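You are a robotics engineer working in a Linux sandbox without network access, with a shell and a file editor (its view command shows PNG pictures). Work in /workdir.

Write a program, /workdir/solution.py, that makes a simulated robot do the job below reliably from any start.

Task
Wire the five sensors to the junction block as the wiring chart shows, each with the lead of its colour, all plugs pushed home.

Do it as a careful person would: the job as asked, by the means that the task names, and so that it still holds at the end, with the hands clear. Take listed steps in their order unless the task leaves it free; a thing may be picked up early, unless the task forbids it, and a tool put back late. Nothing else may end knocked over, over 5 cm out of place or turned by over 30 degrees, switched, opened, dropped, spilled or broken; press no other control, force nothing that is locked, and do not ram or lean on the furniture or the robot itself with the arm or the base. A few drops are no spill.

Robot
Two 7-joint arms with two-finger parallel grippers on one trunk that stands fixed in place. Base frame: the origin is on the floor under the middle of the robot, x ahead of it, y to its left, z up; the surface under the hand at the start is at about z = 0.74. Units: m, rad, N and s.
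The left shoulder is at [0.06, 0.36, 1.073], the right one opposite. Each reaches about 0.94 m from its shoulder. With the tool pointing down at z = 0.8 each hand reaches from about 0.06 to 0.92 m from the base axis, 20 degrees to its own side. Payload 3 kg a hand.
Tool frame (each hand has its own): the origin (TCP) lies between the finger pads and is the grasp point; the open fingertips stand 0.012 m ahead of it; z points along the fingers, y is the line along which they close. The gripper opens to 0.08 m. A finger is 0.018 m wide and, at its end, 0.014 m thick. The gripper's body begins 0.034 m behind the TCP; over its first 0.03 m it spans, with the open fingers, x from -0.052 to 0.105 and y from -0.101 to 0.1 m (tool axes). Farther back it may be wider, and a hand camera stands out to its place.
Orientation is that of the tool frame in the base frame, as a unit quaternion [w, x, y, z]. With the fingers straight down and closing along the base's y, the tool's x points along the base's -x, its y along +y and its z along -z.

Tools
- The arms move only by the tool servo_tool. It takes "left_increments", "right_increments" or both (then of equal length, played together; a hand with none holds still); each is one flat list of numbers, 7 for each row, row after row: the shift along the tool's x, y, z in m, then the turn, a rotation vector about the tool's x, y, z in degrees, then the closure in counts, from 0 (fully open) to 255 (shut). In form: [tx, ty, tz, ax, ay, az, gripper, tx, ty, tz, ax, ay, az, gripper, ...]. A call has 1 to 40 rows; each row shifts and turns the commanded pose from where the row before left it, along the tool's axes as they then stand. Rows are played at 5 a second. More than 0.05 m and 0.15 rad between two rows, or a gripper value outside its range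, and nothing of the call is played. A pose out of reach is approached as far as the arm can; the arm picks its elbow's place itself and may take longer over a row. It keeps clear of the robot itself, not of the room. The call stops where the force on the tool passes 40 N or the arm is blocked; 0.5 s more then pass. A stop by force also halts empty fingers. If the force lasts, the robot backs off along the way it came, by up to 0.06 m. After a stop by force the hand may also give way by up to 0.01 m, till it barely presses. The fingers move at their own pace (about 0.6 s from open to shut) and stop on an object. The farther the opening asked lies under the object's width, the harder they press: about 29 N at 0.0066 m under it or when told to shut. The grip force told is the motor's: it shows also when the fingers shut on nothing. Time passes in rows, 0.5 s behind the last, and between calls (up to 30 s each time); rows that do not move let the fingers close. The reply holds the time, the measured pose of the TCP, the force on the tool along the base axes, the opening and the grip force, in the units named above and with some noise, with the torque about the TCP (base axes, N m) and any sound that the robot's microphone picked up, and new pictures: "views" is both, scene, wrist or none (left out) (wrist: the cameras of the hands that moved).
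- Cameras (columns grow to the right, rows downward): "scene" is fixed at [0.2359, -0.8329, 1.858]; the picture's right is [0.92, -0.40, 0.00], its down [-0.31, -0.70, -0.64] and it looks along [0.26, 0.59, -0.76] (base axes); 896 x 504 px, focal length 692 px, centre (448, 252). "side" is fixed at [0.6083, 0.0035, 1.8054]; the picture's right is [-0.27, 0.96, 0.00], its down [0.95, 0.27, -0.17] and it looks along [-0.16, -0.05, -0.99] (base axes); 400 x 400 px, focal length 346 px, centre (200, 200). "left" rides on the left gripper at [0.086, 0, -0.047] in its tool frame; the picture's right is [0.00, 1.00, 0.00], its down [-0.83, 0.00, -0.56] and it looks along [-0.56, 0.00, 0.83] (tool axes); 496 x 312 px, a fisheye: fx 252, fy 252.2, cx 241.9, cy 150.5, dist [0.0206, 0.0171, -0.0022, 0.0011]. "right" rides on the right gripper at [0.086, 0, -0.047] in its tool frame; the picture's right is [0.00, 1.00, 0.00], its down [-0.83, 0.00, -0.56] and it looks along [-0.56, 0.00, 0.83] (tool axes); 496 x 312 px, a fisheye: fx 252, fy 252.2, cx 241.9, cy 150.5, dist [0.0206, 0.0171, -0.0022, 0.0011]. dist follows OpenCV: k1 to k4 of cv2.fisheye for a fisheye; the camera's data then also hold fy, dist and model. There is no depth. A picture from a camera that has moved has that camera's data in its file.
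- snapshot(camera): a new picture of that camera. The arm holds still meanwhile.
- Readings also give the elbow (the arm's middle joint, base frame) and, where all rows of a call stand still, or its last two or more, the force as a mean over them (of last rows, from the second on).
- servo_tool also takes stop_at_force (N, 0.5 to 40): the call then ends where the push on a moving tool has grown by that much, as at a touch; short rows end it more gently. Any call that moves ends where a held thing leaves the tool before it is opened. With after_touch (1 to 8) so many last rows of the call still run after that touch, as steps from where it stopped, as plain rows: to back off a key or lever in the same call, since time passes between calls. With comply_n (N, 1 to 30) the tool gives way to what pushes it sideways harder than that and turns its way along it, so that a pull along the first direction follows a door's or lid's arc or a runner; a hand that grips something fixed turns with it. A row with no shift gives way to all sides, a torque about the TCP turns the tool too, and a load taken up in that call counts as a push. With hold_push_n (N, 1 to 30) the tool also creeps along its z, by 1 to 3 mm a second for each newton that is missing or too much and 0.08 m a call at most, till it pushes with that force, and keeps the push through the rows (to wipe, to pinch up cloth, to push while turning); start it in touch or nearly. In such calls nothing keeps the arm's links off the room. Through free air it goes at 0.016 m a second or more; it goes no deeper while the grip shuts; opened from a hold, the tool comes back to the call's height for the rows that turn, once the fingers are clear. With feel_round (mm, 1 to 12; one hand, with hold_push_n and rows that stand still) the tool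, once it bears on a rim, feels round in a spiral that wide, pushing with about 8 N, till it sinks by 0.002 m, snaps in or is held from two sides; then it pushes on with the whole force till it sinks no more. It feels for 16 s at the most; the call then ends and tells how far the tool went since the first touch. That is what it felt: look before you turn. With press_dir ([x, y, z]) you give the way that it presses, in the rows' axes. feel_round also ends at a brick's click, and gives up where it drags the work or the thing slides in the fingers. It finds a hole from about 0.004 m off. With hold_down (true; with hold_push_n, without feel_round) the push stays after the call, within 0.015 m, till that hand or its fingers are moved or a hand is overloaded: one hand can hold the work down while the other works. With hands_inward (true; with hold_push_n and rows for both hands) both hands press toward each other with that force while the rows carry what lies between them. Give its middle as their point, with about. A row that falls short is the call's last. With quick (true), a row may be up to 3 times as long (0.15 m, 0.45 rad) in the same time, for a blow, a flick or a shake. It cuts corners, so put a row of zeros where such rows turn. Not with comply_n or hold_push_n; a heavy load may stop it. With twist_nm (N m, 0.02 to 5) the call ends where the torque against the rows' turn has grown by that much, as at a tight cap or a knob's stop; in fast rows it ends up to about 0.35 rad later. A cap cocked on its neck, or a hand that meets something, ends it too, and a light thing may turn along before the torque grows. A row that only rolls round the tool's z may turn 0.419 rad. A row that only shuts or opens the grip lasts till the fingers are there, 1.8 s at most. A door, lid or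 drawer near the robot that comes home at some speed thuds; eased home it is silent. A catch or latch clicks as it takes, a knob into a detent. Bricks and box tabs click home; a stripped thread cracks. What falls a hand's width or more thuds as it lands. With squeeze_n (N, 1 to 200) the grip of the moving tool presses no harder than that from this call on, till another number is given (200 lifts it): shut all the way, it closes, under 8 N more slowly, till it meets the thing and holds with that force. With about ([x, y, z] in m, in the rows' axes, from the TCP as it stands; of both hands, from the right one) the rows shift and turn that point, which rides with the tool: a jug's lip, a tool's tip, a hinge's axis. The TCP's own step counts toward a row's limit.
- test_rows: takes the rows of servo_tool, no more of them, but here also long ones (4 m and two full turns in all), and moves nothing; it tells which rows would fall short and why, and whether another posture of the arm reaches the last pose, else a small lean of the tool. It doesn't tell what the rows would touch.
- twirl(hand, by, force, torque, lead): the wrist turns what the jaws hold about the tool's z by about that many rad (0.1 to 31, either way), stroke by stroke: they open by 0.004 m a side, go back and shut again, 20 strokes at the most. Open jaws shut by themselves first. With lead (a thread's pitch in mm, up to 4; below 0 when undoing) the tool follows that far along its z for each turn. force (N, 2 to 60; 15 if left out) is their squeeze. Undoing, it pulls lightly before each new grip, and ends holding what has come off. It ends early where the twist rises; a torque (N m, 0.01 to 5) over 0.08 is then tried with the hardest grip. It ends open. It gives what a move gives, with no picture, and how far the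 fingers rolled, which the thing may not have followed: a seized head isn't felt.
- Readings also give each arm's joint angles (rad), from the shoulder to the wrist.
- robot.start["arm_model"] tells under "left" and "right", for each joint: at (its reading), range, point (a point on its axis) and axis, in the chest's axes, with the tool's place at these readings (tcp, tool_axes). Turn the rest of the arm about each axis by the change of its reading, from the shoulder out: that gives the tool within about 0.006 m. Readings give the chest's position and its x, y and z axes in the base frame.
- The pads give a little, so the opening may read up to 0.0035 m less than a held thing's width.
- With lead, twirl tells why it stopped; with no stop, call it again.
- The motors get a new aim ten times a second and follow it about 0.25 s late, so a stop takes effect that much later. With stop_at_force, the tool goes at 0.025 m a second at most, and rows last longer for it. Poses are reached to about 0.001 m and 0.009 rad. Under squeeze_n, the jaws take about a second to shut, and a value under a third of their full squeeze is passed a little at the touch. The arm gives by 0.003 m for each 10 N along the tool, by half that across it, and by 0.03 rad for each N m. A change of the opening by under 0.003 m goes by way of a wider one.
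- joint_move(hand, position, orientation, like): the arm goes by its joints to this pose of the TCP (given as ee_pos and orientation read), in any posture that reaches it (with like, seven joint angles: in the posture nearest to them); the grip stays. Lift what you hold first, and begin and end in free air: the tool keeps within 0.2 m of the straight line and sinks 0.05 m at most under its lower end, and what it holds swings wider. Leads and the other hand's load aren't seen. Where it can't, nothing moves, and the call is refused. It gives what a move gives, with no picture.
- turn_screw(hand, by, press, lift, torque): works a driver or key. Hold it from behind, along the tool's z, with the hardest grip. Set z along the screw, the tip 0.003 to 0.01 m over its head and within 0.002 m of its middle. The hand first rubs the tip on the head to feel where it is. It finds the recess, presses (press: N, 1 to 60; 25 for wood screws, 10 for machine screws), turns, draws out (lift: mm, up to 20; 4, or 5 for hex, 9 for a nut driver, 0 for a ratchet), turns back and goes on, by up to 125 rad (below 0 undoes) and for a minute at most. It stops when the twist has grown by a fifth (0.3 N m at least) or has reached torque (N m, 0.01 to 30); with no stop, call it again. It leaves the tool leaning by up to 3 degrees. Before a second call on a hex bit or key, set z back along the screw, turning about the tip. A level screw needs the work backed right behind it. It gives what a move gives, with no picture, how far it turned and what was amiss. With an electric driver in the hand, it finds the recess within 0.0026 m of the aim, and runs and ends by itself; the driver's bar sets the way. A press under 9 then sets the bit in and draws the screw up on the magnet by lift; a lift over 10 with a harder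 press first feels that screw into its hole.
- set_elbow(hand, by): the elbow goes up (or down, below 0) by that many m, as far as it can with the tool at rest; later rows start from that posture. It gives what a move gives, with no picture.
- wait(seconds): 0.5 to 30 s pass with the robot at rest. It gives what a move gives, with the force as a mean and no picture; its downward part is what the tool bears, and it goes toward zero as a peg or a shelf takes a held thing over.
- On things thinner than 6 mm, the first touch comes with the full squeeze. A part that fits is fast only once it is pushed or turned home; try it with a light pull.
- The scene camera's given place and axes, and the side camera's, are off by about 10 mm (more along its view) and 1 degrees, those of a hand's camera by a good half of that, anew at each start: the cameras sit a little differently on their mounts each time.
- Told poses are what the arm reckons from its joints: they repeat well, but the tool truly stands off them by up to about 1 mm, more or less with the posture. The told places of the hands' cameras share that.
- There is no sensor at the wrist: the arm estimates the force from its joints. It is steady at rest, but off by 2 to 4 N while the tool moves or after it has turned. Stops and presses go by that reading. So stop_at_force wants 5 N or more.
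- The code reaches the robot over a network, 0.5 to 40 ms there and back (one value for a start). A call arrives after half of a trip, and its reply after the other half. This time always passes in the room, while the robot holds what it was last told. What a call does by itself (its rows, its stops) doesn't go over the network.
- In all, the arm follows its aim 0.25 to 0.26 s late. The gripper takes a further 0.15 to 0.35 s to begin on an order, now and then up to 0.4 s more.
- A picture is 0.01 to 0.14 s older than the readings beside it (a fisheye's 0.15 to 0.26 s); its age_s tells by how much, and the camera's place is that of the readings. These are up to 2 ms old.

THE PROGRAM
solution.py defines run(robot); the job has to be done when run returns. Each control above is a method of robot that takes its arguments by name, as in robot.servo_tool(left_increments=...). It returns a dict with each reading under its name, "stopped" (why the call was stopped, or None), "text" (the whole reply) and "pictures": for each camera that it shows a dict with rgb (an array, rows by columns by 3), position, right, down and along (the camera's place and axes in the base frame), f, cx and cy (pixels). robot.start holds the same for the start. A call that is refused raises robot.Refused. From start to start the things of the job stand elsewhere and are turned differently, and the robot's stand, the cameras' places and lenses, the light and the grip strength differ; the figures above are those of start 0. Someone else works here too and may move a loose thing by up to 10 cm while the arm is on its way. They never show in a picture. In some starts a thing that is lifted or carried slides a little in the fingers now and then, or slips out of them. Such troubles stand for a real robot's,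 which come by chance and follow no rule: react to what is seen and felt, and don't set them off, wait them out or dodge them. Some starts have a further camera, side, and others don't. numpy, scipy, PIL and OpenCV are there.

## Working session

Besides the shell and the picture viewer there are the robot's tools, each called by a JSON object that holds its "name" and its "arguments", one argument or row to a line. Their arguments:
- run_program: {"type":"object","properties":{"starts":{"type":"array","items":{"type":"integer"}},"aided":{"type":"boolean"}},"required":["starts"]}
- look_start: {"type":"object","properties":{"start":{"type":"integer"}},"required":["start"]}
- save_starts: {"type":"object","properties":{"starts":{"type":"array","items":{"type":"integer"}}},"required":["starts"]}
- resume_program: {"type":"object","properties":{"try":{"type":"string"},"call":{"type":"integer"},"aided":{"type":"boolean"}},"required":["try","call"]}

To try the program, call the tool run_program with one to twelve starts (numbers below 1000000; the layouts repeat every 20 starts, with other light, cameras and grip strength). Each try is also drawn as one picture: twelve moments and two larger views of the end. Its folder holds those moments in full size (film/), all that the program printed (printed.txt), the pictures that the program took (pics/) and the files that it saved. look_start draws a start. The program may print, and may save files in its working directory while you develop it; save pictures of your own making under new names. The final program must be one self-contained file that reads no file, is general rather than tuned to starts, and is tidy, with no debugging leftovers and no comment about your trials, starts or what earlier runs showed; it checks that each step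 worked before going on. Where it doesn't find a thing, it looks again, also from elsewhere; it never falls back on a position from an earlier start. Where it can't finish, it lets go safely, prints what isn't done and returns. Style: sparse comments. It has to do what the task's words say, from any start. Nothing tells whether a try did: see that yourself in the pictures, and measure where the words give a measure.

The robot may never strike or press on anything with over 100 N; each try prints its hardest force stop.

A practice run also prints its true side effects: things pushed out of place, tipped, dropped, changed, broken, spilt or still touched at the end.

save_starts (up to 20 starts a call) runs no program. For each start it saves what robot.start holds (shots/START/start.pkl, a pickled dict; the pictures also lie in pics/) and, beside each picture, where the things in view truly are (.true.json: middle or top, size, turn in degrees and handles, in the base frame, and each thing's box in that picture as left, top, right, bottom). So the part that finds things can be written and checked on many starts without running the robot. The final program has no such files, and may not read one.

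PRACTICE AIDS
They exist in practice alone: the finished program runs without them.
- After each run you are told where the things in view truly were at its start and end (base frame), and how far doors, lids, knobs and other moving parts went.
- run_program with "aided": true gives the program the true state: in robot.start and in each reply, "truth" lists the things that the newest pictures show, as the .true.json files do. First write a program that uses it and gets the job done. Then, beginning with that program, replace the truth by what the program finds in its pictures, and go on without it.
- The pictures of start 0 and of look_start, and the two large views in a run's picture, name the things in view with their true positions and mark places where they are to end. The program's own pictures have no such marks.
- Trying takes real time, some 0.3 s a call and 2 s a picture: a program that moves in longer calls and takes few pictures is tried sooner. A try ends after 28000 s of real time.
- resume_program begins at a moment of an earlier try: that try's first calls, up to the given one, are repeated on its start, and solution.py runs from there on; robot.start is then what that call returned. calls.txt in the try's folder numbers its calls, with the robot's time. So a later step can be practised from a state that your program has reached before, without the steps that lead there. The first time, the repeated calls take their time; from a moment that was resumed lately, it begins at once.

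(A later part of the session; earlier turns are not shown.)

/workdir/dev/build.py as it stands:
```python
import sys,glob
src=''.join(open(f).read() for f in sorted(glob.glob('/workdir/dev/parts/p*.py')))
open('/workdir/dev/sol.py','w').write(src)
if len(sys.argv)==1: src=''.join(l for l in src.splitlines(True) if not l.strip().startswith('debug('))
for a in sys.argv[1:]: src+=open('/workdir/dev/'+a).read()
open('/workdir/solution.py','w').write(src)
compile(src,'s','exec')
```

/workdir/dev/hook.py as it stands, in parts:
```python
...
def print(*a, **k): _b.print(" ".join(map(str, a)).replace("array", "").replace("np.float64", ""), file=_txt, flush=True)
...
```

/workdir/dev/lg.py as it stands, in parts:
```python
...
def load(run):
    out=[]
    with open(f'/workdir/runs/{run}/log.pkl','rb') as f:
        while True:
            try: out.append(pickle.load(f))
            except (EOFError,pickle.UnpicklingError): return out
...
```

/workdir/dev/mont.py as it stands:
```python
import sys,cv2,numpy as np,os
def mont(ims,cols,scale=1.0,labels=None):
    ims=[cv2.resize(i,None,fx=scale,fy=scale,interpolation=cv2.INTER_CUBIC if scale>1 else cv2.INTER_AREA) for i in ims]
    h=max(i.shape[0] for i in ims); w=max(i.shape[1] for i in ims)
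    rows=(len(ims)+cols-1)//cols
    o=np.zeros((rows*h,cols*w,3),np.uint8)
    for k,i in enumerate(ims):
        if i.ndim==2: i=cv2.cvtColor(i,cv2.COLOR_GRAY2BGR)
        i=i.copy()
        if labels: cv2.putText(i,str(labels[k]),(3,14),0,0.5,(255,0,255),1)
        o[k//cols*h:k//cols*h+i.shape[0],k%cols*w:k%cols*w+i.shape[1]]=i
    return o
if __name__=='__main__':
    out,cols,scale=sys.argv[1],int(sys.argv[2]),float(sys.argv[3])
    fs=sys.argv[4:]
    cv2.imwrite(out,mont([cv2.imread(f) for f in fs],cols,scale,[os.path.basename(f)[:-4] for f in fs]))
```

```bash
cd /workdir/dev && cat parts/p5.py parts/p6.py; cat hook.py dbg.py
```

```text
# ---------------------------------------------------------------- room

class Solid:
    def __init__(self, origin, axes, boxes):
        self.origin, self.axes, self.boxes = origin, axes, boxes

    def distance(self, points):
        return box_distance((points - self.origin) @ self.axes, self.boxes)

    def edges(self, step):
        """Points along the edges of the boxes' tops."""
        lines = []
        for low, high in self.boxes:
            ring = [[low[0], low[1], high[2]], [high[0], low[1], high[2]], high, [low[0], high[1], high[2]]]
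            lines += [line(ring[i - 1], ring[i], step) for i in range(4)]
        return np.concatenate(lines) @ self.axes.T + self.origin


def line(start, end, step):
    return np.linspace(start, end, int(length(np.subtract(end, start)[:3]) / step) + 2)


def distance_to(poses, boxes, points):
    """For each pose, how near these boxes of the tool come to the points."""
    poses = np.atleast_2d(poses)
    span = length(corners(boxes)).max() + 0.06
    points = points[cKDTree(poses[:, :3]).query(points)[0] < span] if len(points) else points
    if not len(points):
        return np.full(len(poses), 0.06)
    parts = np.array_split(poses, len(poses) * len(points) // 100000 + 1)
    return np.concatenate([box_distance((points - p[:, None, :3]) @ axes_of(p), boxes).min(1, initial=0.06)
                           for p in parts])


def placed(boxes, poses):
    """The corners of the tool's boxes at each pose."""
    return corners(boxes) @ axes_of(poses).transpose(0, 2, 1) + poses[:, None, :3]


class Room:
    """What stands on the bench, for keeping the arms clear of it."""

    def __init__(self, block, rail, chart):
        def stand(fixture, boxes):
            return Solid(fixture.at([0, 0]), spin(UP, np.radians(fixture.place[2])), boxes)
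        self.floor, self.heading = block.floor, block.place[2]
        sensors = [box((-0.022, 0.012), (y - 0.014, y + 0.014), (-0.1, 0)) for _, y in rail.layout]
        self.fixtures = [
            stand(block, [box((-0.050, 0.044), (-0.103, 0.103), (-0.1, 0)),
                          box((-0.019, 0.013), (-0.120, 0.120), (-0.1, -0.025))]),
            stand(rail, sensors + [box((-0.021, 0.011), (-0.152, 0.152), (-0.1, -0.028)),
                                   box((0.0, 0.028), (-0.150, 0.150), (-0.1, -0.050))])]
        card = np.stack([toward(chart.place[2] - 90), toward(chart.place[2], -chart.SLOPE),
                         toward(chart.place[2], -chart.SLOPE - 90)], 1)
        width, height = chart.SIZE
        self.card = Solid(chart.at([0, 0])[0], card, [box((-width / 2, width / 2), (0, height), (-0.2, 0))])
        self.solids = self.fixtures + [self.card, stand(rail, [box((0.33, 1), (-1, 1), (-1, 1))])]
        self.edges = np.concatenate([s.edges(0.005) for s in self.fixtures] + [self.card.edges(0.012)])

    def distance(self, points):
        return np.min([solid.distance(points) for solid in self.solids], 0)

    def vacant(self, points, margin):
        return (self.distance(points) > margin) & (self.card.distance(points) > 0.015)

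    def card_clearance(self, poses, boxes):
        points = placed(boxes, poses)
        return np.minimum(self.card.distance(points).min(1), distance_to(poses, boxes, self.card.edges(0.012)))

    def clearance(self, poses, boxes, bench=True):
        poses = np.atleast_2d(poses)
        points = placed(boxes, poses)
        nearest = np.minimum(self.distance(points).min(1), distance_to(poses, boxes, self.edges))
        return np.minimum(nearest, points[..., 2].min(1) - self.floor) if bench else nearest

    def ease(self, arm, poses):
        """Room to the joints' limits; below 0 out of reach, or where the wrist would touch something."""
        joints, room = arm.postures(poses)
        points, hinges, _ = arm.chain(joints)
        elbow, wrist, sideways = points[:, 3], points[:, 5], 0.055 * hinges[:, 5]
        links = np.stack([wrist + sideways, wrist - sideways, 0.7 * wrist + 0.3 * elbow, elbow], 1)
        free = np.minimum(self.distance(links), links[..., 2] - self.floor).min(1) - 0.06
        return np.minimum(room, 15 * free)


# ---------------------------------------------------------------- plans

PORT, SENSOR = 0, 1
GRIP_TILT, CATCH_PITCH = 44.0, -48.0
DETOUR, CROWDED, HOPELESS = 4.0, 25.0, 40.0


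def shortfall(value, wanted):
    return np.maximum(1 - value / wanted, 0)


def held_plug(tilt=GRIP_TILT, along=0.008, under=0.007):
    """A plug between the pads, in tool axes; unless told otherwise, as it should lie there."""
    axis = toward(0, -tilt)
    return Plug(along * axis + under * np.cross(axis, [0, 1, 0]), axis)


def lies_well(held):
    return held.score > 0.3 and held.axis @ held_plug().axis > 0.95 and held.centre @ np.cross(held.axis, [0, 1, 0]) < 0.015


def drawn_back(pose, back=0.08, up=0.05):
    return shifted(pose, up * UP - back * axes_of(pose)[:, 2])


def lowest(angles, boxes):
    return (axes_of(angles)[..., 2, :] @ corners(boxes).T).min(-1)


class Lead:
    def __init__(self, colour, name, port, sensor):
        self.colour, self.name = colour, name
        self.sockets = (port, sensor)
        self.seated = [False, False]
        self.plugs, self.cable = [], np.zeros((0, 3))
        self.tries, self.tried = 0, []

    def taken(self):
        return list(itertools.compress(self.sockets, self.seated))

    def headroom(self, points):
        """About how far points are from anywhere that the cable may arch to once it is wired."""
        return (sum(length(points - socket - 0.06 * UP) for socket in self.sockets) + 0.045 - CABLE_LENGTH) / 2

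    def seen_in(self, views, room):
        """Its loose plugs, and the points of its cable, as far as these views show them."""
        plugs = [plug for plug in find_plugs(views, self.colour, room) if plug.score > 0.44 and all(
            length(plug.centre - socket - SEAT * UP) > 0.012 for socket in self.taken())] if not all(self.seated) else []
        plugs = [plug for plug in plugs if plug.score > 0.7 * plugs[0].score][:self.seated.count(False)]
        return plugs, find_cable(views, self.colour, room)


class Hold:
    """A hand has a plug, or the cable `slack` from it. It is `ready` if the plug can go into a socket so."""

    def __init__(self, ready=True, slack=0.0):
        self.ready, self.slack = ready, slack
        self.turns = self.uses = 0


class Grasp:
    """A way to take a plug or a piece of cable off the bench."""

    def __init__(self, arm, pose, gap, cost, piece, hold):
        self.arm, self.pose, self.gap, self.cost = arm, arm.unwound(pose), gap, cost
        self.piece, self.hold = piece, hold


class Clutter:
    """What lies and stands round the thing to be picked up."""

    def __init__(self, room, plugs, cables):
        self.room, self.cables = room, cables
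        self.raised = cables[cables[:, 2] > room.floor + 0.015]
        self.plugs = np.reshape([plug.at([-0.016, -0.008, 0.002, 0.012]) for plug in plugs], (-1, 3))

    def poses(self, places, headings, pitches):
        poses = np.c_[places, headings, pitches, 0 * pitches]
        poses[:, 2] = np.maximum(poses[:, 2], self.room.floor + 0.0008 - lowest(poses, finger_boxes(0)))
        return poses

    def cost(self, poses, gap, own):
        """The cost of going down to these poses and closing on nothing but the points `own`."""
        fingers = finger_boxes(gap)
        jaws = fingers + [box((-0.009, 0.009), (-gap / 2, gap / 2), (-0.008, 0.012))]
        cables = self.cables[cKDTree(own).query(self.cables)[0] > 0.0001]
        return (15 * shortfall(self.room.clearance(poses, HAND), 0.006) ** 2
                + 15 * shortfall(self.room.clearance(poses, fingers, bench=False) + 0.001, 0.002) ** 2
                + 6 * shortfall(distance_to(poses, HAND + jaws, self.plugs) - RADIUS, 0.003)
                + 2 * shortfall(distance_to(poses, HAND, self.raised), 0.005)
                + 4 * shortfall(np.maximum(distance_to(poses, jaws, cables), 0) - CABLE_RADIUS, 0.003) ** 2)


def plug_grasps(clutter, plug, own, arms):
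    """For each arm, its best grasps of a plug; the camera is always on the side of the tip."""
    dip = -0.8 * np.degrees(np.arcsin(plug.axis[2]))
    pitches = np.clip([GRIP_TILT - dip, 20, 0, -20, -35], -45, GRIP_TILT)
    alongs = (-0.007, -0.011, -0.003, 0.001, 0.006)
    pitch, skew, along = grid(pitches, (0, -15, 15, -30, 30), alongs).T
    poses = clutter.poses(plug.at(along) + 0.0065 * UP, bearing(plug.axis) + skew, pitch)
    ready = (np.abs(pitch + dip - GRIP_TILT) < 4) & (np.abs(skew) < 20) & (along < 0)
    merit = np.where(ready, 300 * np.abs(along + 0.007), DETOUR + 100 * np.abs(along + 0.003) + np.abs(pitch) / 30)
    grasps = []
    for gap, penalty in ((0.03, np.abs(skew) / 10), (0.021, 0.7 + np.abs(skew))):
        hindrance = (clutter.cost(poses, gap, own) + penalty) * (1 + ready)
        for arm in arms:
            ease = clutter.room.ease(arm, arm.unwound(poses[::len(alongs)])).repeat(len(alongs))
            cost = hindrance + 12 * shortfall(ease, 0.2) ** 2 + merit
            grasps += [Grasp(arm, poses[i], gap, cost[i], plug, Hold(ready[i])) for i in np.argsort(cost)[:20]]
    return grasps


def scatter(cable, piece):
    """How far the points round a piece of cable stray from a single strand."""
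    near = cable[length((cable - piece.centre)[:, :2]) < 0.022] - piece.centre
    along, aside = np.vander(near @ piece.axis, 3), near @ unit(np.cross(UP, piece.axis))
    return np.std(aside - along @ np.linalg.lstsq(along, aside, rcond=None)[0])


def cable_grasps(clutter, lead, arms):
    """Grasps of the cable near a loose plug or, with none in sight, far from the end that is known."""
    if not len(lead.cable):
        return []
    ends = [plug.at(TAIL) for plug in lead.plugs] + [socket + 0.05 * UP for socket in lead.taken()]
    points, end, reach = trace(lead.cable, ends)
    penalty = np.where(end < len(lead.plugs), reach, 1) if lead.plugs else reach.max(initial=0) - reach
    slack = penalty + 0.06 * (not lead.plugs)
    grasps = []
    for i in np.flatnonzero((penalty < 0.16) & (reach > (0.012 if lead.plugs else 0.09))):
        near = lead.cable[length(lead.cable - points[i]) < 0.011]
        piece = Plug(near.mean(0), np.linalg.svd(near - near.mean(0))[2][0])
        about = length(points - points[i]) < 0.025
        piece.axis *= -1 if (points[about] - points[i]) @ piece.axis @ (slack[about] - slack[i]) > 0 else 1
        own = lead.cable[cKDTree(piece.at(np.linspace(-0.016, 0.016, 9))).query(lead.cable)[0] < 0.008]
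        skew, pitch = grid((0, -20, 20), (0, 25, -25)).T
        poses = clutter.poses(piece.at(0 * skew) + 0.005 * UP, bearing(piece.axis) + skew, pitch)
        hindrance = (clutter.cost(poses, 0.018, own) + 60 * penalty[i] + 8 * piece.axis[2] ** 2
                     + 10 * min(scatter(lead.cable, piece) / 0.003, 1) ** 2 + np.abs(pitch) / 30 + np.abs(skew) / 10)
        grasps += [Grasp(arm, pose, 0.018, DETOUR + 1 + cost, piece, Hold(False, slack[i] - TAIL))
                   for arm in arms for pose, cost in zip(poses, hindrance)]
    for arm in arms if grasps else ():
        its = [grasp for grasp in grasps if grasp.arm is arm]
        for grasp, ease in zip(its, clutter.room.ease(arm, np.array([grasp.pose for grasp in its]))):
            grasp.cost += 12 * shortfall(ease, 0.2) ** 2
    return grasps


def catching_pose(room, arm, plug):
    """The pose in which to take a hanging plug, and its cost.

    The back of the hand must stay clear of the cable, so a slanting plug is taken from the side.
    """
    held, turns = held_plug(), np.arange(-10, 116, 5.0)
    headings = 180 - turns * arm.side
    slant = np.degrees(np.arcsin(toward(headings) @ plug.axis))
    pitches = CATCH_PITCH + np.minimum(slant + 6, 0)
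    rolls = np.degrees(np.arctan2(toward(headings + 90) @ plug.axis, -plug.axis[2]))
    poses = arm.unwound(pose_with(held.centre, plug.centre + 0.002 * toward(headings), np.c_[headings, pitches, rolls]))
    cost = (np.maximum(slant / 5 + 0.4, 0) ** 2 + ((pitches - CATCH_PITCH) / 10) ** 2 + ((turns - 70) / 60) ** 2
            + 4 * shortfall(room.ease(arm, poses), 0.25) ** 2)
    return poses[np.argmin(cost)], cost.min()


class Insertion:
    """The headings with which an arm can stand a held plug in a socket, and what each costs."""
    TURNS = np.arange(-110, 111, 5.0)

    def __init__(self, room, arm, held, socket, end):
        pitch = np.degrees(np.arctan2(held.axis[2], held.axis[0])) - 90
        angles = grid(self.TURNS + room.heading + 180, [pitch], [0])
        self.poses = arm.unwound(pose_with(held.centre, socket + SEAT * UP, angles))
        # At a sensor the hand leans to its own side, away from the other hand and from the cables.
        self.base = (10 * shortfall(room.ease(arm, self.poses), 0.3) ** 2
                     + 20 * shortfall(room.clearance(self.poses, HAND), 0.012) ** 2
                     + 20 * shortfall(room.card_clearance(self.poses, HAND), 0.025) ** 2
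                     + 30 * shortfall(room.clearance(self.poses, finger_boxes(0.014)), 0.001)
                     + ((self.TURNS + (10, 65)[end] * arm.side) / (50, 30)[end]) ** 2)

    def crowding(self, socket):
        """The cost that a plug in another socket adds to each heading."""
        boxes = HAND + finger_boxes(LOOSE)
        plug = distance_to(self.poses, boxes, socket + np.outer([0.015, 0.03, 0.035], UP)) - RADIUS
        cable = [distance_to(self.poses, boxes, socket[None] + height * UP) for height in (0.05, 0.065, 0.08)]
        return 20 * shortfall(plug, 0.005) ** 2 + np.array([1.5, 0.7, 0.3]) @ shortfall(np.array(cable), 0.015)


# ---------------------------------------------------------------- the job



# ---- development recorder
import pickle as _pk
_log = open('log.pkl', 'wb')
_txt = open('out.txt', 'w')
import builtins as _b
def print(*a, **k): _b.print(" ".join(map(str, a)).replace("array", "").replace("np.float64", ""), file=_txt, flush=True)
def note(kind, **kw):
    _pk.dump(dict(kind=kind, **kw), _log); _log.flush()
class _Rec:
    def __init__(s, r): s.r = r; s.start = r.start; s.Refused = r.Refused; s.n = 0; s.last = {}; s.truth = None; s.pic = 0
    def __getattr__(s, name):
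        f = getattr(s.r, name)
        def g(**kw):
            try: out = f(**kw)
            except s.Refused as e: print('REFUSED', name, str(e)[:150]); raise
            s.n += 1
            if 'time' in out: s.last = {k: v for k, v in out.items() if k not in ('pictures', 'truth', 'text')}
            if out.get('truth'): s.truth = out['truth']
            extra = [l for l in out['text'].split('\n') if not l.startswith(('left_', 'right_', 'chest', 'time', 'taken', 'left joints', 'right joints', 'the left tool', 'the right tool', 'stops so')) and 'it sank and' not in l]
            if name == 'set_elbow': extra = ['elbow']
            if extra: print('   [%d t=%.0f]' % (s.n, s.last.get('time', 0)), ' | '.join(extra).replace('out of reach, approached as far as the arm can', 'SHORT')[:260])
            note('call', n=s.n, name=name, kw={k: (len(v) // 7 if k.endswith('increments') else v) for k, v in kw.items()}, out={k: v for k, v in out.items() if k != 'text'}, extra=extra, last=s.last)
            return out
        return g
_run = run
def run(robot):
    global REC
    np.set_printoptions(suppress=True, precision=4, linewidth=200)
    note('start', start={k: v for k, v in robot.start.items() if k != 'pictures'})
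    REC = _Rec(robot)
    _run(REC)
NAMES = ['yellow', 'orange', 'green', 'purple', 'black']
_AUD = []
def _true(colour, fresh=False):
    if fresh and REC.truth: REC.snapshot(camera='scene')
    return np.array([x['centre'] for x in (REC.truth or []) if x['name'] == NAMES[colour] + ' plug']).reshape(-1, 3)
def _mm(v): return np.round(np.asarray(v) * 1000, 1)
def _loc(p): return _mm((p - _JOB.block.at([0, 0]) + 0.032 * UP) @ spin(UP, np.radians(_JOB.block.place[2]))).round()
def _err(p, T): return _mm(p - T[np.argmin(length(T - p))]) if len(T) else ''
def debug(kind, *a):
    global _JOB, _LEAD, _CAL
    t = '%d t=%.0f' % (REC.n, REC.last.get('time', 0))
    if kind == 'survey':
        _JOB = j = a[0]
        print(t, 'survey', np.round((_CAL,) + a[1:], 2), j.block.place, j.block.floor, [l.name for l in j.leads], [_mm(x.mount[6:]) for x in j.arms.values()])
        note('cal', mounts={x.hand: x.mount for x in j.arms.values()}, block=j.block.place, rail=j.rail.place, floor=j.block.floor, chart=j.chart.place, inks=j.inks)
    elif kind == 'calibrated': _CAL = a[0]
    elif kind == 'plugs':
        _LEAD = a[0]
        print(t, '== plugs', NAMES[a[0].colour], a[0].seated, *[('%.2f' % p.score, _loc(p.centre), 'dip %.0f' % -np.degrees(np.arcsin(p.axis[2])), _err(p.centre, _true(a[0].colour))) for p in a[1]])
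    elif kind == 'grasps':
        print(t, 'grasps', *['%s %s cost %.1f along %.0f gap %.0f ang %s |' % (g.arm.hand, 'ready' if g.hold.ready else 'CABLE %.2f' % g.hold.slack if g.hold.slack else 'PLUG', g.cost, 1000 * (g.pose[:3] - g.piece.centre) @ g.piece.axis, 1000 * g.gap, np.round([g.pose[3], wrap(g.pose[3] - bearing(g.piece.axis)), g.pose[4]])) for g in a[0]])
    elif kind == 'down' and not a[2]: pass
    elif kind == 'dangling':
        print(t, kind, '%.2f' % a[1].score, 'off', _mm(a[1].centre - a[2]).round(), 'sw %.0f tilt %.0f@%.0f' % (1000 * a[3], np.degrees(np.arccos(-a[1].axis[2])), bearing(a[1].axis) % 360))
        note('dangling', n=REC.n, colour=a[0].colour, near=a[2], centre=a[1].centre, score=a[1].score)
    elif kind == 'catching':
        if REC.truth:
            a[1].look(); p = a[1].pose; T = (_true(a[0].colour) - p[:3]) @ spin(UP, np.radians(p[3]))
            print(t, kind, *_mm(T[length(T) < 0.1]).round())
    elif kind == 'releasing': print(t, kind, a[0].read('force').round(), a[1].read('force').round())
    elif kind in ('down', 'again', 'pushed'):
        print(t, kind, _mm((a[0].pose - a[1])[:3]), a[0].read('force'), a[2])
    elif kind == 'closed': print(t, kind, _mm(a[0].gap), a[0].read('grip_force'))
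    elif kind == 'hang':
        T = _true(a[0].colour, True); p = a[1].pose
        print(t, kind, _loc(p[:3]), *_mm((T - p[:3]) @ spin(UP, np.radians(p[3]))).round())
    elif kind == 'held':
        p = a[1].pose; R = axes_of(p); h = a[2]; T = (_true(a[0].colour) - p[:3]) @ R
        print(t, kind, '%.2f' % h.score, 'along %.1f under %.1f tilt %.1f' % (-1000 * h.centre @ h.axis, 1000 * h.centre @ np.cross(h.axis, [0, 1, 0]), np.degrees(np.arctan2(h.axis[2], h.axis[0]))), _err(h.centre, T), _mm(a[1].gap))
        note('held', n=REC.n, colour=a[0].colour, pose=p, gap=a[1].gap, centre=h.centre, axis=h.axis, score=h.score)
    elif kind == 'hover':
        T = _true(_LEAD.colour, True); want = a[2] + SEAT * UP + (a[0].pose - a[1])[:3]
        tilt = [x['tilt'] for x in (REC.truth or []) if x['name'].endswith('plug') and length(x['centre'] - want) < 0.02]
        print(t, kind, _err(want, T), tilt, a[3])
    elif kind == 'setback':
        print(t, 'SETBACK', NAMES[a[1].colour], *[_loc(q) for q in _true(a[1].colour, True)], 'hands', *[(_loc(x.pose[:3]), _mm(x.gap)) for x in a[0].arms.values()])
    elif kind == 'aside': print(t, kind, _loc(a[0][:3]), a[0][3:].round(), '%.1f level %.2f' % (a[1], a[2] - 0.74))
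    elif kind == 'audit': _AUD.append('%s%d%s %.2f %.1f' % (NAMES[a[0].colour][0], a[1], '+' if a[0].seated[a[1]] else '-', a[2], 1000 * a[3]))
    elif kind == 'audited': print(t, 'audit', ' | '.join(_AUD)); _AUD.clear()
    elif kind == 'end':
        j = a[0]
        _b.print(t, 'seated', sum(sum(l.seated) for l in a[0].leads), 'tries', [l.tries for l in a[0].leads]); print(t, 'END', sum(sum(l.seated) for l in a[0].leads), t)
    else: print(t, kind, *a)
```

```bash
cd /workdir/dev && cat jj.py o.py; python3 jj.py 032_start201 100-125; grep -n "" ../runs/032_start201/out.txt | sed -n 1,40p | cut -c1-260
```

```text
from lg import *
log=load(sys.argv[1]); j=job_of(log); want=[tuple(map(int,a.split('-'))) for a in sys.argv[2:]]
for e in log:
    if e['kind']=='call' and e['name']!='snapshot' and any(w[0]<=e['n']<=w[-1] for w in want):
        for a in j.arms.values():
            if a.hand+'_increments' in e['kw'] or e['kw'].get('hand')==a.hand:
                a.reading=e["out"]; p=a.pose; q,r=a.postures(p)
                print(e['n'],a.hand[0],p[:3].round(3),p[3:].round(),a.read('joint angles').round(1),'own',q[0].round(1),'F',a.read('force').round(),'%.1f'%(a.gap*1000))
import sys,re,glob
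def show(path,lo=0,hi=9999,full=False):
  out=[];n=0
  for l in open(path):
    l=re.sub(r' +',' ',l.strip().replace('Setback: ','')).replace('[ ','[').replace('([','[').replace('])',']').replace('. ',' ').replace('.]',']').replace('., ',' ').replace(', ',' ').replace("'",'').replace('False','F').replace('True','T').replace(' None','').replace(' ]',']').replace('np.','').replace('-0 ','0 ')
    m=re.match(r'\[?(\d+) t=\d+\]? (.*)',l)
    if m: n,l=int(m[1]),m[2]
    if not lo<=n<=hi or (not full and l.startswith(('order','closed','pushed','hover','sightings'))): continue
    v=[float(x) for x in re.findall(r'-?\d[\d.]*(?:e-?\d+)?',l)]
    if l.startswith('audit'): l='audit '+' '.join(a for a in l[6:].split(' | ') if (float(a.split()[1])<0.5 or not -2<float(a.split()[2])<0.95))
    if l.startswith('survey'): l='survey %.2f %.2f %.2f %.2f at %.2f %.2f'%tuple(v[:6])
    if l.startswith('== plugs'):
        l=re.sub(r' dip (-?\d+)[^)]*',r' \1',l[9:]).replace('[F F] ',''); out.append(f'\n{n} == {l}'); continue
    if l.startswith('grasps'): l=l[7:].split('|')[0].replace('cost ','').replace('along ','a').replace('gap ','g').replace('ang ','').replace('right','R').replace('left','L').strip()
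    if l.startswith('recheck'):
        if abs(v[0])+abs(v[1])<0.003 and v[3]>0.75: continue
        l='re %.0f %.0f %.0f %.2f'%(v[0]*1000,v[1]*1000,v[2],v[3])
    if l.startswith('held'):
        l='held %.2f a%.0f u%.0f t%.0f'%tuple(v[:4])+(' ERR%.0f'%max(map(abs,v[4:7])) if len(v)>7 and max(map(abs,v[4:7]))>1.5 else '')
    if l.startswith('dangling'): l=re.sub(r'off \[[^\]]*\] ','',l).replace('sw ','s').replace('tilt ','')
    if l.startswith('catch ') and not full:
        if v[-1]<1: continue
    if l.startswith('SETBACK'): l='@%d'%n+(' '+l if full else '')
    if l.startswith('releasing') and not full: l='swap'+(' F%.0f'%max(map(abs,v)) if max(map(abs,v))>6 else '')
    l=re.sub(r'hand SHORT: row[^:]*:','SHORT',l).replace('(1 is at the shoulder)','').replace('; the commanded pose is now the measured one','').replace('heard: ','').replace('insertion left','ins L').replace('insertion right','ins R').replace('dangling','dang').replace('catching','c')
    for a,b in ((r'the lead has slipped','SLIP'),(r'lead .. to .. has moved','MOVED'),(r'lead .. to .. is out.*','OUT'),(r'the hand got no hold of lead.*','NOHOLD'),(r'the hand has missed.*','MISS'),(r'a plug of .* lies badly.*','BADHOLD'),(r'no plug of .* hangs.*','NOHANG'),(r'a plug .* did not go in','NOTIN'),(r'a move ended early.*','EARLY'),(r'stopped in row \d+ \((\w).*changed by as much.*',r'TOUCH\1'),(r'stopped in row \d+ \((\w).*passed its limit at (\d+).*',r'FORCE\1\2')): l=re.sub(a,b,l)
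    out.append(('\n%d '%n if l.startswith(('audit',)) else ' ; ')+l)
  print(path.split('/')[-2],''.join(out))
if __name__=='__main__':
  for p in sorted(glob.glob(f'/workdir/runs/{sys.argv[1]}/out.txt')): show(p,*map(int,sys.argv[2:]))
101 l [0.485 0.201 0.905] [240.  15.  17.] [-0.1 -0.   0.4  2.6  0.9  0.4  0.6] own [ 0.3 -0.   0.1  2.6  0.9  0.4  0.6] F [ 1.  0. -1.] 79.7
103 l [0.565 0.241 0.89 ] [240.  42.  -0.] [-0.2  0.4  0.3  2.1  0.6  1.1  0.7] own [-0.1  0.4  0.1  2.1  0.7  1.2  0.7] F [ 2. -2.  1.] 79.7
105 l [0.486 0.203 0.794] [273. -25.   0.] [ 1.4  0.6 -0.8  2.4  0.1  0.6  2.1] own [ 1.6  0.8 -1.   2.4  0.6  0.7  1.7] F [2. 1. 1.] 17.8
107 l [0.486 0.204 0.772] [273. -25.  -0.] [ 1.4  0.7 -0.8  2.4  0.3  0.6  2. ] own [ 1.6  0.9 -1.   2.3  0.6  0.7  1.7] F [1. 1. 3.] 17.8
108 l [0.487 0.203 0.756] [273. -25.  -0.] [ 1.5  0.8 -0.9  2.3  0.5  0.6  1.8] own [ 1.5  0.9 -0.9  2.3  0.6  0.6  1.7] F [-2.  1.  5.] 17.3
109 l [0.487 0.203 0.756] [273. -25.  -0.] [ 1.5  0.8 -0.9  2.3  0.5  0.6  1.8] own [ 1.5  0.9 -0.9  2.3  0.6  0.6  1.7] F [1. 0. 4.] 3.2
110 l [0.485 0.203 0.793] [273. -25.  -0.] [ 1.6  0.7 -1.   2.4  0.4  0.7  1.8] own [ 1.6  0.8 -1.   2.4  0.6  0.7  1.7] F [ 0. -1. -2.] 3.2
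111 l [0.608 0.163 1.339] [125. -15.  -0.] [ 2.4 -0.  -2.1  1.4  0.2  1.5 -0.7] own [ 0.3  0.   0.   1.4  0.2  1.5 -0.7] F [-2. -2. -4.] 3.2
112 l [0.608 0.163 1.339] [125. -15.  -0.] [ 2.4 -0.  -2.1  1.4  0.2  1.5 -0.7] own [ 0.3  0.   0.   1.4  0.2  1.5 -0.7] F [-2. -2. -4.] 3.2
113 r [0.553 0.035 1.169] [220. -22.   0.] [ 0.1  0.   0.6  1.9  0.   0.8 -0. ] own [ 0.7  0.   0.   1.9  0.   0.8 -0. ] F [ 3. -1. -0.] 79.7
116 r [ 0.656 -0.009  1.171] [275. -23.   0.] [-0.1  0.4  0.7  1.4  0.1  1.2 -1.2] own [ 0.4  0.3  0.1  1.4  0.4  1.3 -1.3] F [ 3. -0. -2.] 79.7
119 r [0.614 0.092 1.043] [250. -48.  -0.] [-0.1  0.5  0.8  2.   0.7  0.2 -1.2] own [ 0.5  0.3  0.2  1.9  1.1  0.4 -1.5] F [ 2. -1.  0.] 79.7
120 r [0.626 0.119 1.042] [250. -48.  -0.] [ 0.   0.5  0.8  1.9  0.6  0.2 -1.2] own [ 0.5  0.4  0.3  1.8  1.   0.4 -1.4] F [ 2. -1. -2.] 79.7
121 r [0.626 0.119 1.042] [250. -48.  -0.] [ 0.   0.5  0.8  1.9  0.6  0.2 -1.2] own [ 0.5  0.4  0.3  1.8  1.   0.4 -1.4] F [ 2. -1. -2.] 3.0
122 r [0.626 0.119 1.042] [250. -48.  -0.] [ 0.   0.5  0.8  1.9  0.6  0.2 -1.2] own [ 0.5  0.4  0.3  1.8  1.   0.4 -1.4] F [ 2. -1. -2.] 20.0
123 r [0.626 0.119 1.042] [250. -48.  -0.] [ 0.   0.5  0.8  1.9  0.6  0.2 -1.2] own [ 0.5  0.4  0.3  1.8  1.   0.4 -1.4] F [ 2. -1. -2.] 79.7
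124 r [0.602 0.053 1.042] [250. -48.   0.] [-0.3  0.4  1.   2.1  0.8  0.2 -1.4] own [ 0.4  0.2  0.2  2.   1.2  0.4 -1.6] F [ 0. -0.  0.] 79.7
125 r [0.549 0.035 1.172] [220. -22.   0.] [ 0.  -0.   0.6  1.9  0.   0.8 -0. ] own [ 0.7 -0.   0.   1.9  0.   0.8 -0. ] F [ 2. -2.  0.] 79.7
1:40 t=68 survey [0.08 0.54 0.88 0.97] [ 0.6073 -0.0501  0.0549] 0.7388318363652819 ['B1 to X5', 'B2 to X1', 'B3 to X7', 'B4 to X2', 'B5 to X4'] [([-0.2,  0.4, -0.6]), ([ 0.2, -0.4,  0.7])]
2:40 t=68 order ['B4', 'B5', 'B3', 'B2', 'B1'] 2.3
3:48 t=92 == plugs purple [False, False] ('0.64', ([ -25., -194.,    7.]), 'dip 0', '') ('0.62', ([ -67., -220.,    7.]), 'dip 0', '')
4:48 t=92 grasps right ready cost 3.0 along -7 gap 30 ang [113. -15.  44.] | right ready cost 3.0 along -7 gap 30 ang [113. -15.  44.] |
5:50 t=98 recheck [-0.0003  0.      0.    ] 1.01
6:53 t=103 closed 13.0 34.2
7:62 t=124 dangling 0.66 off [24. -6. -6.] sw 1 tilt 4@242
8:62 t=124 catch l [110. -48.   3.] 0.0
9:72 t=144 held 0.39 along -8.1 under 7.1 tilt 44.0  13.0
10:72 t=144 insertion right [245. -46.] 0.0
11:75 t=152 hover  [] None
12:   [76 t=155] heard: snap
13:76 t=155 pushed [-0.2 -0.8 -1. ] [ 0.7 -0.7  0.5] None
14:87 t=173 held 0.40 along -7.9 under 9.4 tilt 42.9  12.7
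15:87 t=173 insertion left [200. -47.] 0.4
16:90 t=181 hover  [] None
17:   [91 t=184] heard: snap
18:91 t=184 pushed [-0.4 -0.5 -1.3] [ 0.  -0.1  0.8] None
19:95 t=196 order ['B5', 'B3', 'B2', 'B1'] 1.9
20:95 t=196 order ['B5', 'B3', 'B2', 'B1'] 1.9
21:104 t=216 == plugs black [False, False] ('0.60', ([-52., 221.,   7.]), 'dip 0', '') ('0.56', ([-120.,  213.,    7.]), 'dip -2', '')
22:104 t=216 grasps left CABLE 0.04 cost 8.1 along 1 gap 18 ang [273.   0. -25.] |
23:106 t=225 recheck [0.0003 0.     0.    ] 1.17
24:109 t=230 closed 3.2 33.9
25:118 t=252 dangling 0.73 off [-15.  17. -15.] sw 6 tilt 4@60
26:118 t=252 catch r [250. -48.   0.] 0.2
27:130 t=274 dangling 0.79 off [-15.  19. -17.] sw 0 tilt 3@79
28:130 t=274 catch r [250. -48.  -0.] 0.0
29:134 t=290 releasing [-2. -3. -5.] [ 1. -0. -1.]
30:143 t=302 dangling 0.71 off [ 7.  5. -1.] sw 1 tilt 10@184
31:143 t=302 catch l [ 90. -48.   9.] 0.2
32:   [147 t=318] left hand SHORT: row 22 (row 22: joint 1 at its end (1 is at the shoulder); short by 0.007 m and 0.035 rad)
33:Setback: a move ended early: an arm fell short
34:147 t=318 SETBACK black hands (([  26., -120.,  282.]), (12.7)) (([ 89., -11., 350.]), (12.7))
35:   [148 t=323] left hand SHORT: row 21 (row 21: joint 1 at its end (1 is at the shoulder); short by 0.006 m and 0.035 rad)
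36:Setback: a move ended early: an arm fell short
37:148 t=323 SETBACK black hands (([  27., -119.,  283.]), (12.7)) (([ 89., -11., 348.]), (13.0))
38:   [149 t=329] left hand SHORT: row 21 (row 21: joint 1 at its end (1 is at the shoulder); short by 0.005 m and 0.035 rad)
39:Setback: a move ended early: an arm fell short
40:149 t=329 SETBACK black hands (([  27., -119.,  281.]), (12.7)) (([ 90., -10., 347.]), (13.0))
```

```bash
cd /workdir/dev && cat lg.py; cat > t2.py <<'E'
from lg import *
import glob
for d in sorted(glob.glob('/workdir/runs/0[23]*_start*')):
    try: log=load(d.split('/')[-1])
    except Exception as e: continue
    prev=None
    for e in log:
        if e['kind']=='call':
            if e['name']=='joint_move':
                h=e['kw']['hand']; q=np.array(e['out'][h+'_joint angles']); like=np.array(e['kw']['like']); q0=np.array(prev[h+'_joint angles'])
                if np.abs(q-like).max()>0.3 or abs(e['kw']['position'][1])<0.6: print(d[-13:],e['n'],h[0],np.round(e['kw']['position'],2),'from',q0.round(1),'to',q.round(1),'like',like.round(1),e['extra'])
            prev=e['last']
E
python3 t2.py; python3 jj.py 032_start201 131-150
```

```text
import pickle,sys,glob,numpy as np,cv2
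sys.path.insert(0,'/workdir/dev')
from mont import mont
import sol
from sol import *
np.set_printoptions(suppress=True, precision=4, linewidth=200)
def load(run):
    out=[]
    with open(f'/workdir/runs/{run}/log.pkl','rb') as f:
        while True:
            try: out.append(pickle.load(f))
            except (EOFError,pickle.UnpicklingError): return out
def views_of(log,mounts=None):
    vs=[]
    for e in log:
        if e['kind']=='call' and e['name']=='snapshot' and e['kw']['camera'] in('left','right'):
            h=e['kw']['camera']; v=View(e['out']['pictures'][h],h,np.array(e['last'][h+'_ee_pos']),e['last'][h+'_finger_gap'],mounts[h] if mounts else np.zeros(9))
            v.truth=e['out'].get('truth'); v.last=e['last']; v.n=e['n']; vs.append(v)
    return vs
def bgr(v): return np.ascontiguousarray(v.rgb[:,:,::-1].astype(np.uint8))
def crop(v,p,half=28,k=5,layer=None,draw=True):
    c=v.project(p.centre); M=np.array([[k,0,half*k-k*c[0]],[0,k,half*k-k*c[1]]])
    src=bgr(v) if layer is None else cv2.cvtColor(np.clip(v.layers[layer][...,0]*200,0,255).astype(np.uint8),cv2.COLOR_GRAY2BGR)
    im=cv2.warpAffine(src,M,(int(2*half*k),)*2,flags=cv2.INTER_CUBIC)
    if draw:
        s=unit(p.centre-v.position); a=unit(np.cross(p.axis,s)); n=np.cross(p.axis,a); F=np.stack([p.axis,a,n,-n*np.sign(p.axis@s)])
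        for o,col in ((sol.PAINTED,(255,0,255)),(sol.METAL,(255,255,0))):
            for q in v.project(p.centre+o[:,:4]@F): cv2.circle(im,tuple(np.round(M@np.r_[q,1]).astype(int)),1,col,-1)
    return im
NAMES=['yellow','orange','green','purple','black']
def job_of(log):
    class R: start=log[0]['start']
    sol.debug=lambda *a: None
    j=Job(R); c=[x for x in log if x['kind']=='cal'][0]
    for a in j.arms.values(): a.mount[:]=c['mounts'][a.hand]
    j.block.place,j.rail.place,j.chart.place,j.inks=c['block'],c['rail'],c['chart'],c['inks']; j.block.floor=j.rail.floor=c['floor']
    j.room=Room(j.block,j.rail,j.chart); j.mounts=c['mounts']
    j.leads=[Lead(i,NAMES[i],j.block.sockets()[p],j.rail.sockets()[i]) for i,p in enumerate((4,0,6,1,3))]
    return j
def scans_of(log,j):
    vs=[v for v in views_of(log,j.mounts) if v.last[v.hand+'_finger_gap']>0.07 and v.n>39]
    out=[];i=0
    while i+2<len(vs):
        a=vs[i:i+3]
        if len({v.hand for v in a})==1 and a[2].n-a[0].n==4: out.append([paint(v,j.inks) for v in a]); i+=3
        else: i+=1
    return out
def truths(views,colour):
    T=[x['centre'] for v in views for x in (v.truth or []) if x['name']==NAMES[colour]+' plug']
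    U=[]
    for t in T:
        if all(length(np.subtract(t,u))>0.004 for u in U): U.append(t)
    return np.reshape(U,(-1,3))
s/020_start11 143 l [0.58 0.15 1.34] from [-1.2 -0.4  1.2  1.5  0.6  1.6 -0.9] to [ 0.3 -0.1  0.1  1.5  0.2  1.5 -0.6] like [ 0.3 -0.1  0.   1.5  0.2  1.5 -0.6] []
s/023_start19 130 l [0.61 0.16 1.34] from [-1.4 -0.2  1.5  1.4  0.4  1.6 -0.8] to [-0.2  0.   0.5  1.4  0.2  1.5 -0.7] like [ 0.3  0.   0.   1.4  0.2  1.5 -0.7] []
/032_start201 112 l [0.61 0.16 1.34] from [ 2.4 -0.  -2.1  1.4  0.2  1.5 -0.7] to [ 2.4 -0.  -2.1  1.4  0.2  1.5 -0.7] like [ 0.3  0.   0.   1.4  0.2  1.5 -0.7] []
131 r [0.616 0.097 1.   ] [250. -48.  -1.] [-0.   0.5  0.8  1.9  0.7  0.2 -1.3] own [ 0.4  0.4  0.3  1.9  1.2  0.3 -1.6] F [ 2. -1.  1.] 79.7
132 r [0.627 0.124 1.001] [250. -48.  -0.] [ 0.1  0.6  0.7  1.8  0.7  0.2 -1.3] own [ 0.4  0.5  0.3  1.8  1.1  0.3 -1.5] F [ 1. -1. -1.] 79.7
133 r [0.627 0.124 1.001] [250. -48.  -0.] [ 0.1  0.6  0.7  1.8  0.7  0.2 -1.3] own [ 0.4  0.5  0.3  1.8  1.1  0.3 -1.5] F [ 1. -1. -1.] 12.7
134 r [ 0.611 -0.197  1.338] [235. -15.   0.] [-0.4 -0.   0.6  1.5  0.2  1.5 -0.7] own [ 0.2 -0.   0.   1.5  0.2  1.5 -0.7] F [ 1. -0. -1.] 12.7
134 l [ 0.638 -0.134  1.105] [115. -46.   0.] [ 2.9 -0.7 -2.   1.7 -0.6  0.4 -0.2] own [ 0.6  0.4  0.2  1.7  0.7  0.4 -1. ] F [-2. -3. -5.] 3.2
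135 l [ 0.638 -0.134  1.105] [115. -46.   0.] [ 2.9 -0.7 -2.   1.7 -0.6  0.4 -0.2] own [ 0.6  0.4  0.2  1.7  0.7  0.4 -1. ] F [-1. -2. -5.] 20.3
136 l [ 0.638 -0.134  1.105] [115. -46.   0.] [ 2.9 -0.7 -2.   1.7 -0.6  0.4 -0.2] own [ 0.6  0.4  0.2  1.7  0.7  0.4 -1. ] F [-1. -2. -5.] 79.9
137 l [ 0.609 -0.07   1.105] [115. -46.  -0.] [ 2.6 -0.7 -1.8  2.  -0.6  0.3 -0.2] own [ 0.5  0.2  0.1  2.   0.9  0.4 -1.2] F [-1. -2. -5.] 79.9
138 l [ 0.554 -0.072  1.196] [140. -20.  -0.] [ 2.7 -0.3 -1.8  1.7 -0.4  1.   0.3] own [ 0.7  0.1 -0.   1.8 -0.   0.9  0. ] F [-1. -1. -4.] 79.9
141 l [ 0.655 -0.031  1.194] [ 85. -20.   0.] [ 2.9 -0.8 -1.8  1.2 -0.5  1.4 -0.8] own [ 0.5  0.4  0.   1.2  0.3  1.4 -1.2] F [-1. -2. -4.] 79.9
144 l [ 0.653 -0.104  1.036] [ 90. -48.  10.] [ 2.8 -1.1 -1.8  1.6 -0.4  0.7 -0.8] own [ 0.4  0.6  0.2  1.5  0.9  0.9 -1.5] F [-0. -2. -6.] 79.9
145 l [ 0.652 -0.134  1.035] [ 90. -48.   9.] [ 2.8 -1.2 -1.8  1.5 -0.4  0.7 -0.8] own [ 0.4  0.6  0.2  1.5  0.9  0.9 -1.5] F [-0. -2. -6.] 79.9
146 l [ 0.652 -0.134  1.035] [ 90. -48.   9.] [ 2.8 -1.2 -1.8  1.5 -0.4  0.7 -0.8] own [ 0.4  0.6  0.2  1.5  0.9  0.9 -1.5] F [-0. -2. -6.] 12.7
147 r [ 0.633 -0.17   1.021] [197. -11. -32.] [-0.3  0.2  0.6  2.1  0.6  0.8 -0.4] own [ 0.1  0.2  0.1  2.1  0.7  0.9 -0.5] F [ 1.  1. -0.] 12.7
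147 l [ 0.696 -0.061  1.089] [176.  12.  45.] [ 2.9 -1.3 -1.6  1.1 -0.5  1.3  0.6] own [0.3 0.7 0.1 1.1 0.7 1.3 0.1] F [ 1. -3. -4.] 12.7
148 r [ 0.635 -0.169  1.022] [196. -11. -31.] [-0.3  0.2  0.5  2.1  0.6  0.8 -0.4] own [ 0.1  0.2  0.1  2.1  0.7  0.9 -0.5] F [3. 1. 1.] 12.7
148 l [ 0.696 -0.061  1.087] [176.  13.  45.] [ 2.9 -1.3 -1.6  1.1 -0.6  1.3  0.6] own [0.3 0.7 0.1 1.1 0.7 1.4 0.1] F [-0. -4. -4.] 13.0
149 r [ 0.634 -0.169  1.02 ] [197. -11. -32.] [-0.3  0.2  0.5  2.1  0.6  0.8 -0.4] own [ 0.1  0.2  0.1  2.1  0.7  0.9 -0.5] F [ 3.  2. -0.] 12.7
149 l [ 0.697 -0.06   1.086] [177.  13.  45.] [ 2.8 -1.3 -1.6  1.2 -0.5  1.3  0.6] own [0.3 0.7 0.1 1.1 0.7 1.3 0.1] F [ 0. -3. -4.] 13.0
150 r [ 0.633 -0.169  1.022] [196. -11. -32.] [-0.3  0.2  0.6  2.1  0.6  0.8 -0.4] own [ 0.1  0.2  0.1  2.1  0.7  0.9 -0.5] F [4. 0. 1.] 12.7
150 l [ 0.695 -0.061  1.088] [176.  13.  45.] [ 2.9 -1.3 -1.6  1.1 -0.5  1.3  0.6] own [0.3 0.7 0.1 1.1 0.7 1.3 0.1] F [-1. -3. -5.] 13.0
```

```bash
cd /workdir/dev && sed -n 110,114p ../runs/032_start201/calls.txt | cut -c1-400; sed -n 129,132p ../runs/023_start19/calls.txt | cut -c1-300;  sed -n 142,144p ../runs/020_start11/calls.txt | cut -c1-300; cat mkres.py; cat res.py | head -50
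```

```text
110 231.3 s servo_tool
111 239.5 s servo_tool
112 243.7 s joint_move
113 248.6 s servo_tool
114 248.6 s snapshot
129 270.0 s servo_tool
130 273.7 s joint_move
131 278.6 s servo_tool
132 278.6 s snapshot
142 306.8 s servo_tool
143 310.0 s joint_move
144 314.7 s servo_tool
"""mkres.py RUN SEATED(5 digits 0..3) 'code' : build a solution that goes on in RUN with its calibration."""
from lg import *
import os
log=load(sys.argv[1]); c=[x for x in log if x['kind']=='cal'][0]
s=f'''

def run(robot):
    j = Job(robot)
    mounts = { {k:v.tolist() for k,v in c['mounts'].items()} }
    for a in j.arms.values():
        a.mount[:] = mounts[a.hand]; a.closure = 255 if a.read('grip_force') > 10 else round(255 * (1 - min(a.gap / OPEN, 1)))
        a.hold = Hold(a.has_plug, 0 if a.has_plug else 0.05) if a.closure == 255 else None
    j.block.place, j.rail.place, j.chart.place, j.inks = map(np.array, {[c[k].tolist() for k in ('block','rail','chart','inks')]})
    j.block.floor = j.rail.floor = {float(c['floor'])}
    j.room = Room(j.block, j.rail, j.chart)
    j.leads = [Lead(i, 'B%d to X%d' % (i + 1, p + 1), j.block.sockets()[p], j.rail.sockets()[i]) for i, p in enumerate((4, 0, 6, 1, 3))]
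    for l, k in zip(j.leads, '{sys.argv[2]}'): l.seated = [bool(int(k) & 1), bool(int(k) & 2)]
    debug('calibrated', 0); debug('survey', j, 0, 0, 0)
    globals()['_LEAD'] = j.leads[0]
    j.survey = lambda *a: None
    Y, O, G, P, B = j.leads; L, R = j.arms[1], j.arms[-1]
'''+''.join('    '+l+'\n' for l in sys.argv[3].split('\n'))
open('res.py','w').write(s); os.system('python3 build.py res.py hook.py dbg.py')


def run(robot):
    j = Job(robot)
    mounts = {'right': [9.802666468418752e-05, -0.004007591657228452, 0.00014419249384084868, -0.006001372172051662, 0.008974604208967627, -0.004764478064488255, 0.00021431222022398098, 0.0004121545233866851, 8.040139621272053e-05], 'left': [-0.001234811092573487, 0.0022009105924122325, 0.002840350659540401, -0.013872662872737185, 0.0092155756632544, 0.006277984775380498, -0.00021381720012157083, -0.0004125520555777452, -0.00010988524763995186]}
    for a in j.arms.values():
        a.mount[:] = mounts[a.hand]; a.closure = 255 if a.read('grip_force') > 10 else round(255 * (1 - min(a.gap / OPEN, 1)))
        a.hold = Hold(a.has_plug, 0 if a.has_plug else 0.05) if a.closure == 255 else None
    j.block.place, j.rail.place, j.chart.place, j.inks = map(np.array, [[0.5570630267350446, -0.10003389575011357, 0.08341077753376713], [0.7120728365028672, -0.09987569871173213, 0.08653904318990188], [0.8290727224388047, -0.1662246596456401, 10.211539043189902], [[0.9894565343856812, 0.8481090664863586, 0.17167426645755768], [0.957135796546936, 0.443490207195282, 0.22813072800636292], [0.27478986978530884, 0.6347687840461731, 0.3732518255710602], [0.4816631078720093, 0.34385669231414795, 0.7117345929145813], [0.20657417178153992, 0.20164309442043304, 0.22146986424922943]]])
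    j.block.floor = j.rail.floor = 0.7402423646426025
    j.room = Room(j.block, j.rail, j.chart)
    j.leads = [Lead(i, 'B%d to X%d' % (i + 1, p + 1), j.block.sockets()[p], j.rail.sockets()[i]) for i, p in enumerate((4, 0, 6, 1, 3))]
    for l, k in zip(j.leads, '33333'): l.seated = [bool(int(k) & 1), bool(int(k) & 2)]
    debug('calibrated', 0); debug('survey', j, 0, 0, 0)
    globals()['_LEAD'] = j.leads[0]
    j.survey = lambda *a: None
    Y, O, G, P, B = j.leads; L, R = j.arms[1], j.arms[-1]
    for lead, end, by in ((G, 1, 0.005), (P, 0, 0.0045), (B, 0, 0.004), (Y, 1, 0.0055)):
        arm, home = j.reach_for(lead, end, held_plug(60, 0.018, 0.004))
        arm.jaws(0, 6, squeeze_n=6); arm.jaws(0, 2, squeeze_n=200)
        arm.move(shifted(home, by * UP), speed=0.005); print(_mm(arm.pose - home)[:3], arm.read("force"), arm.gap)
        j.leave(arm, arm.pose)
    j.check_plugs()
```

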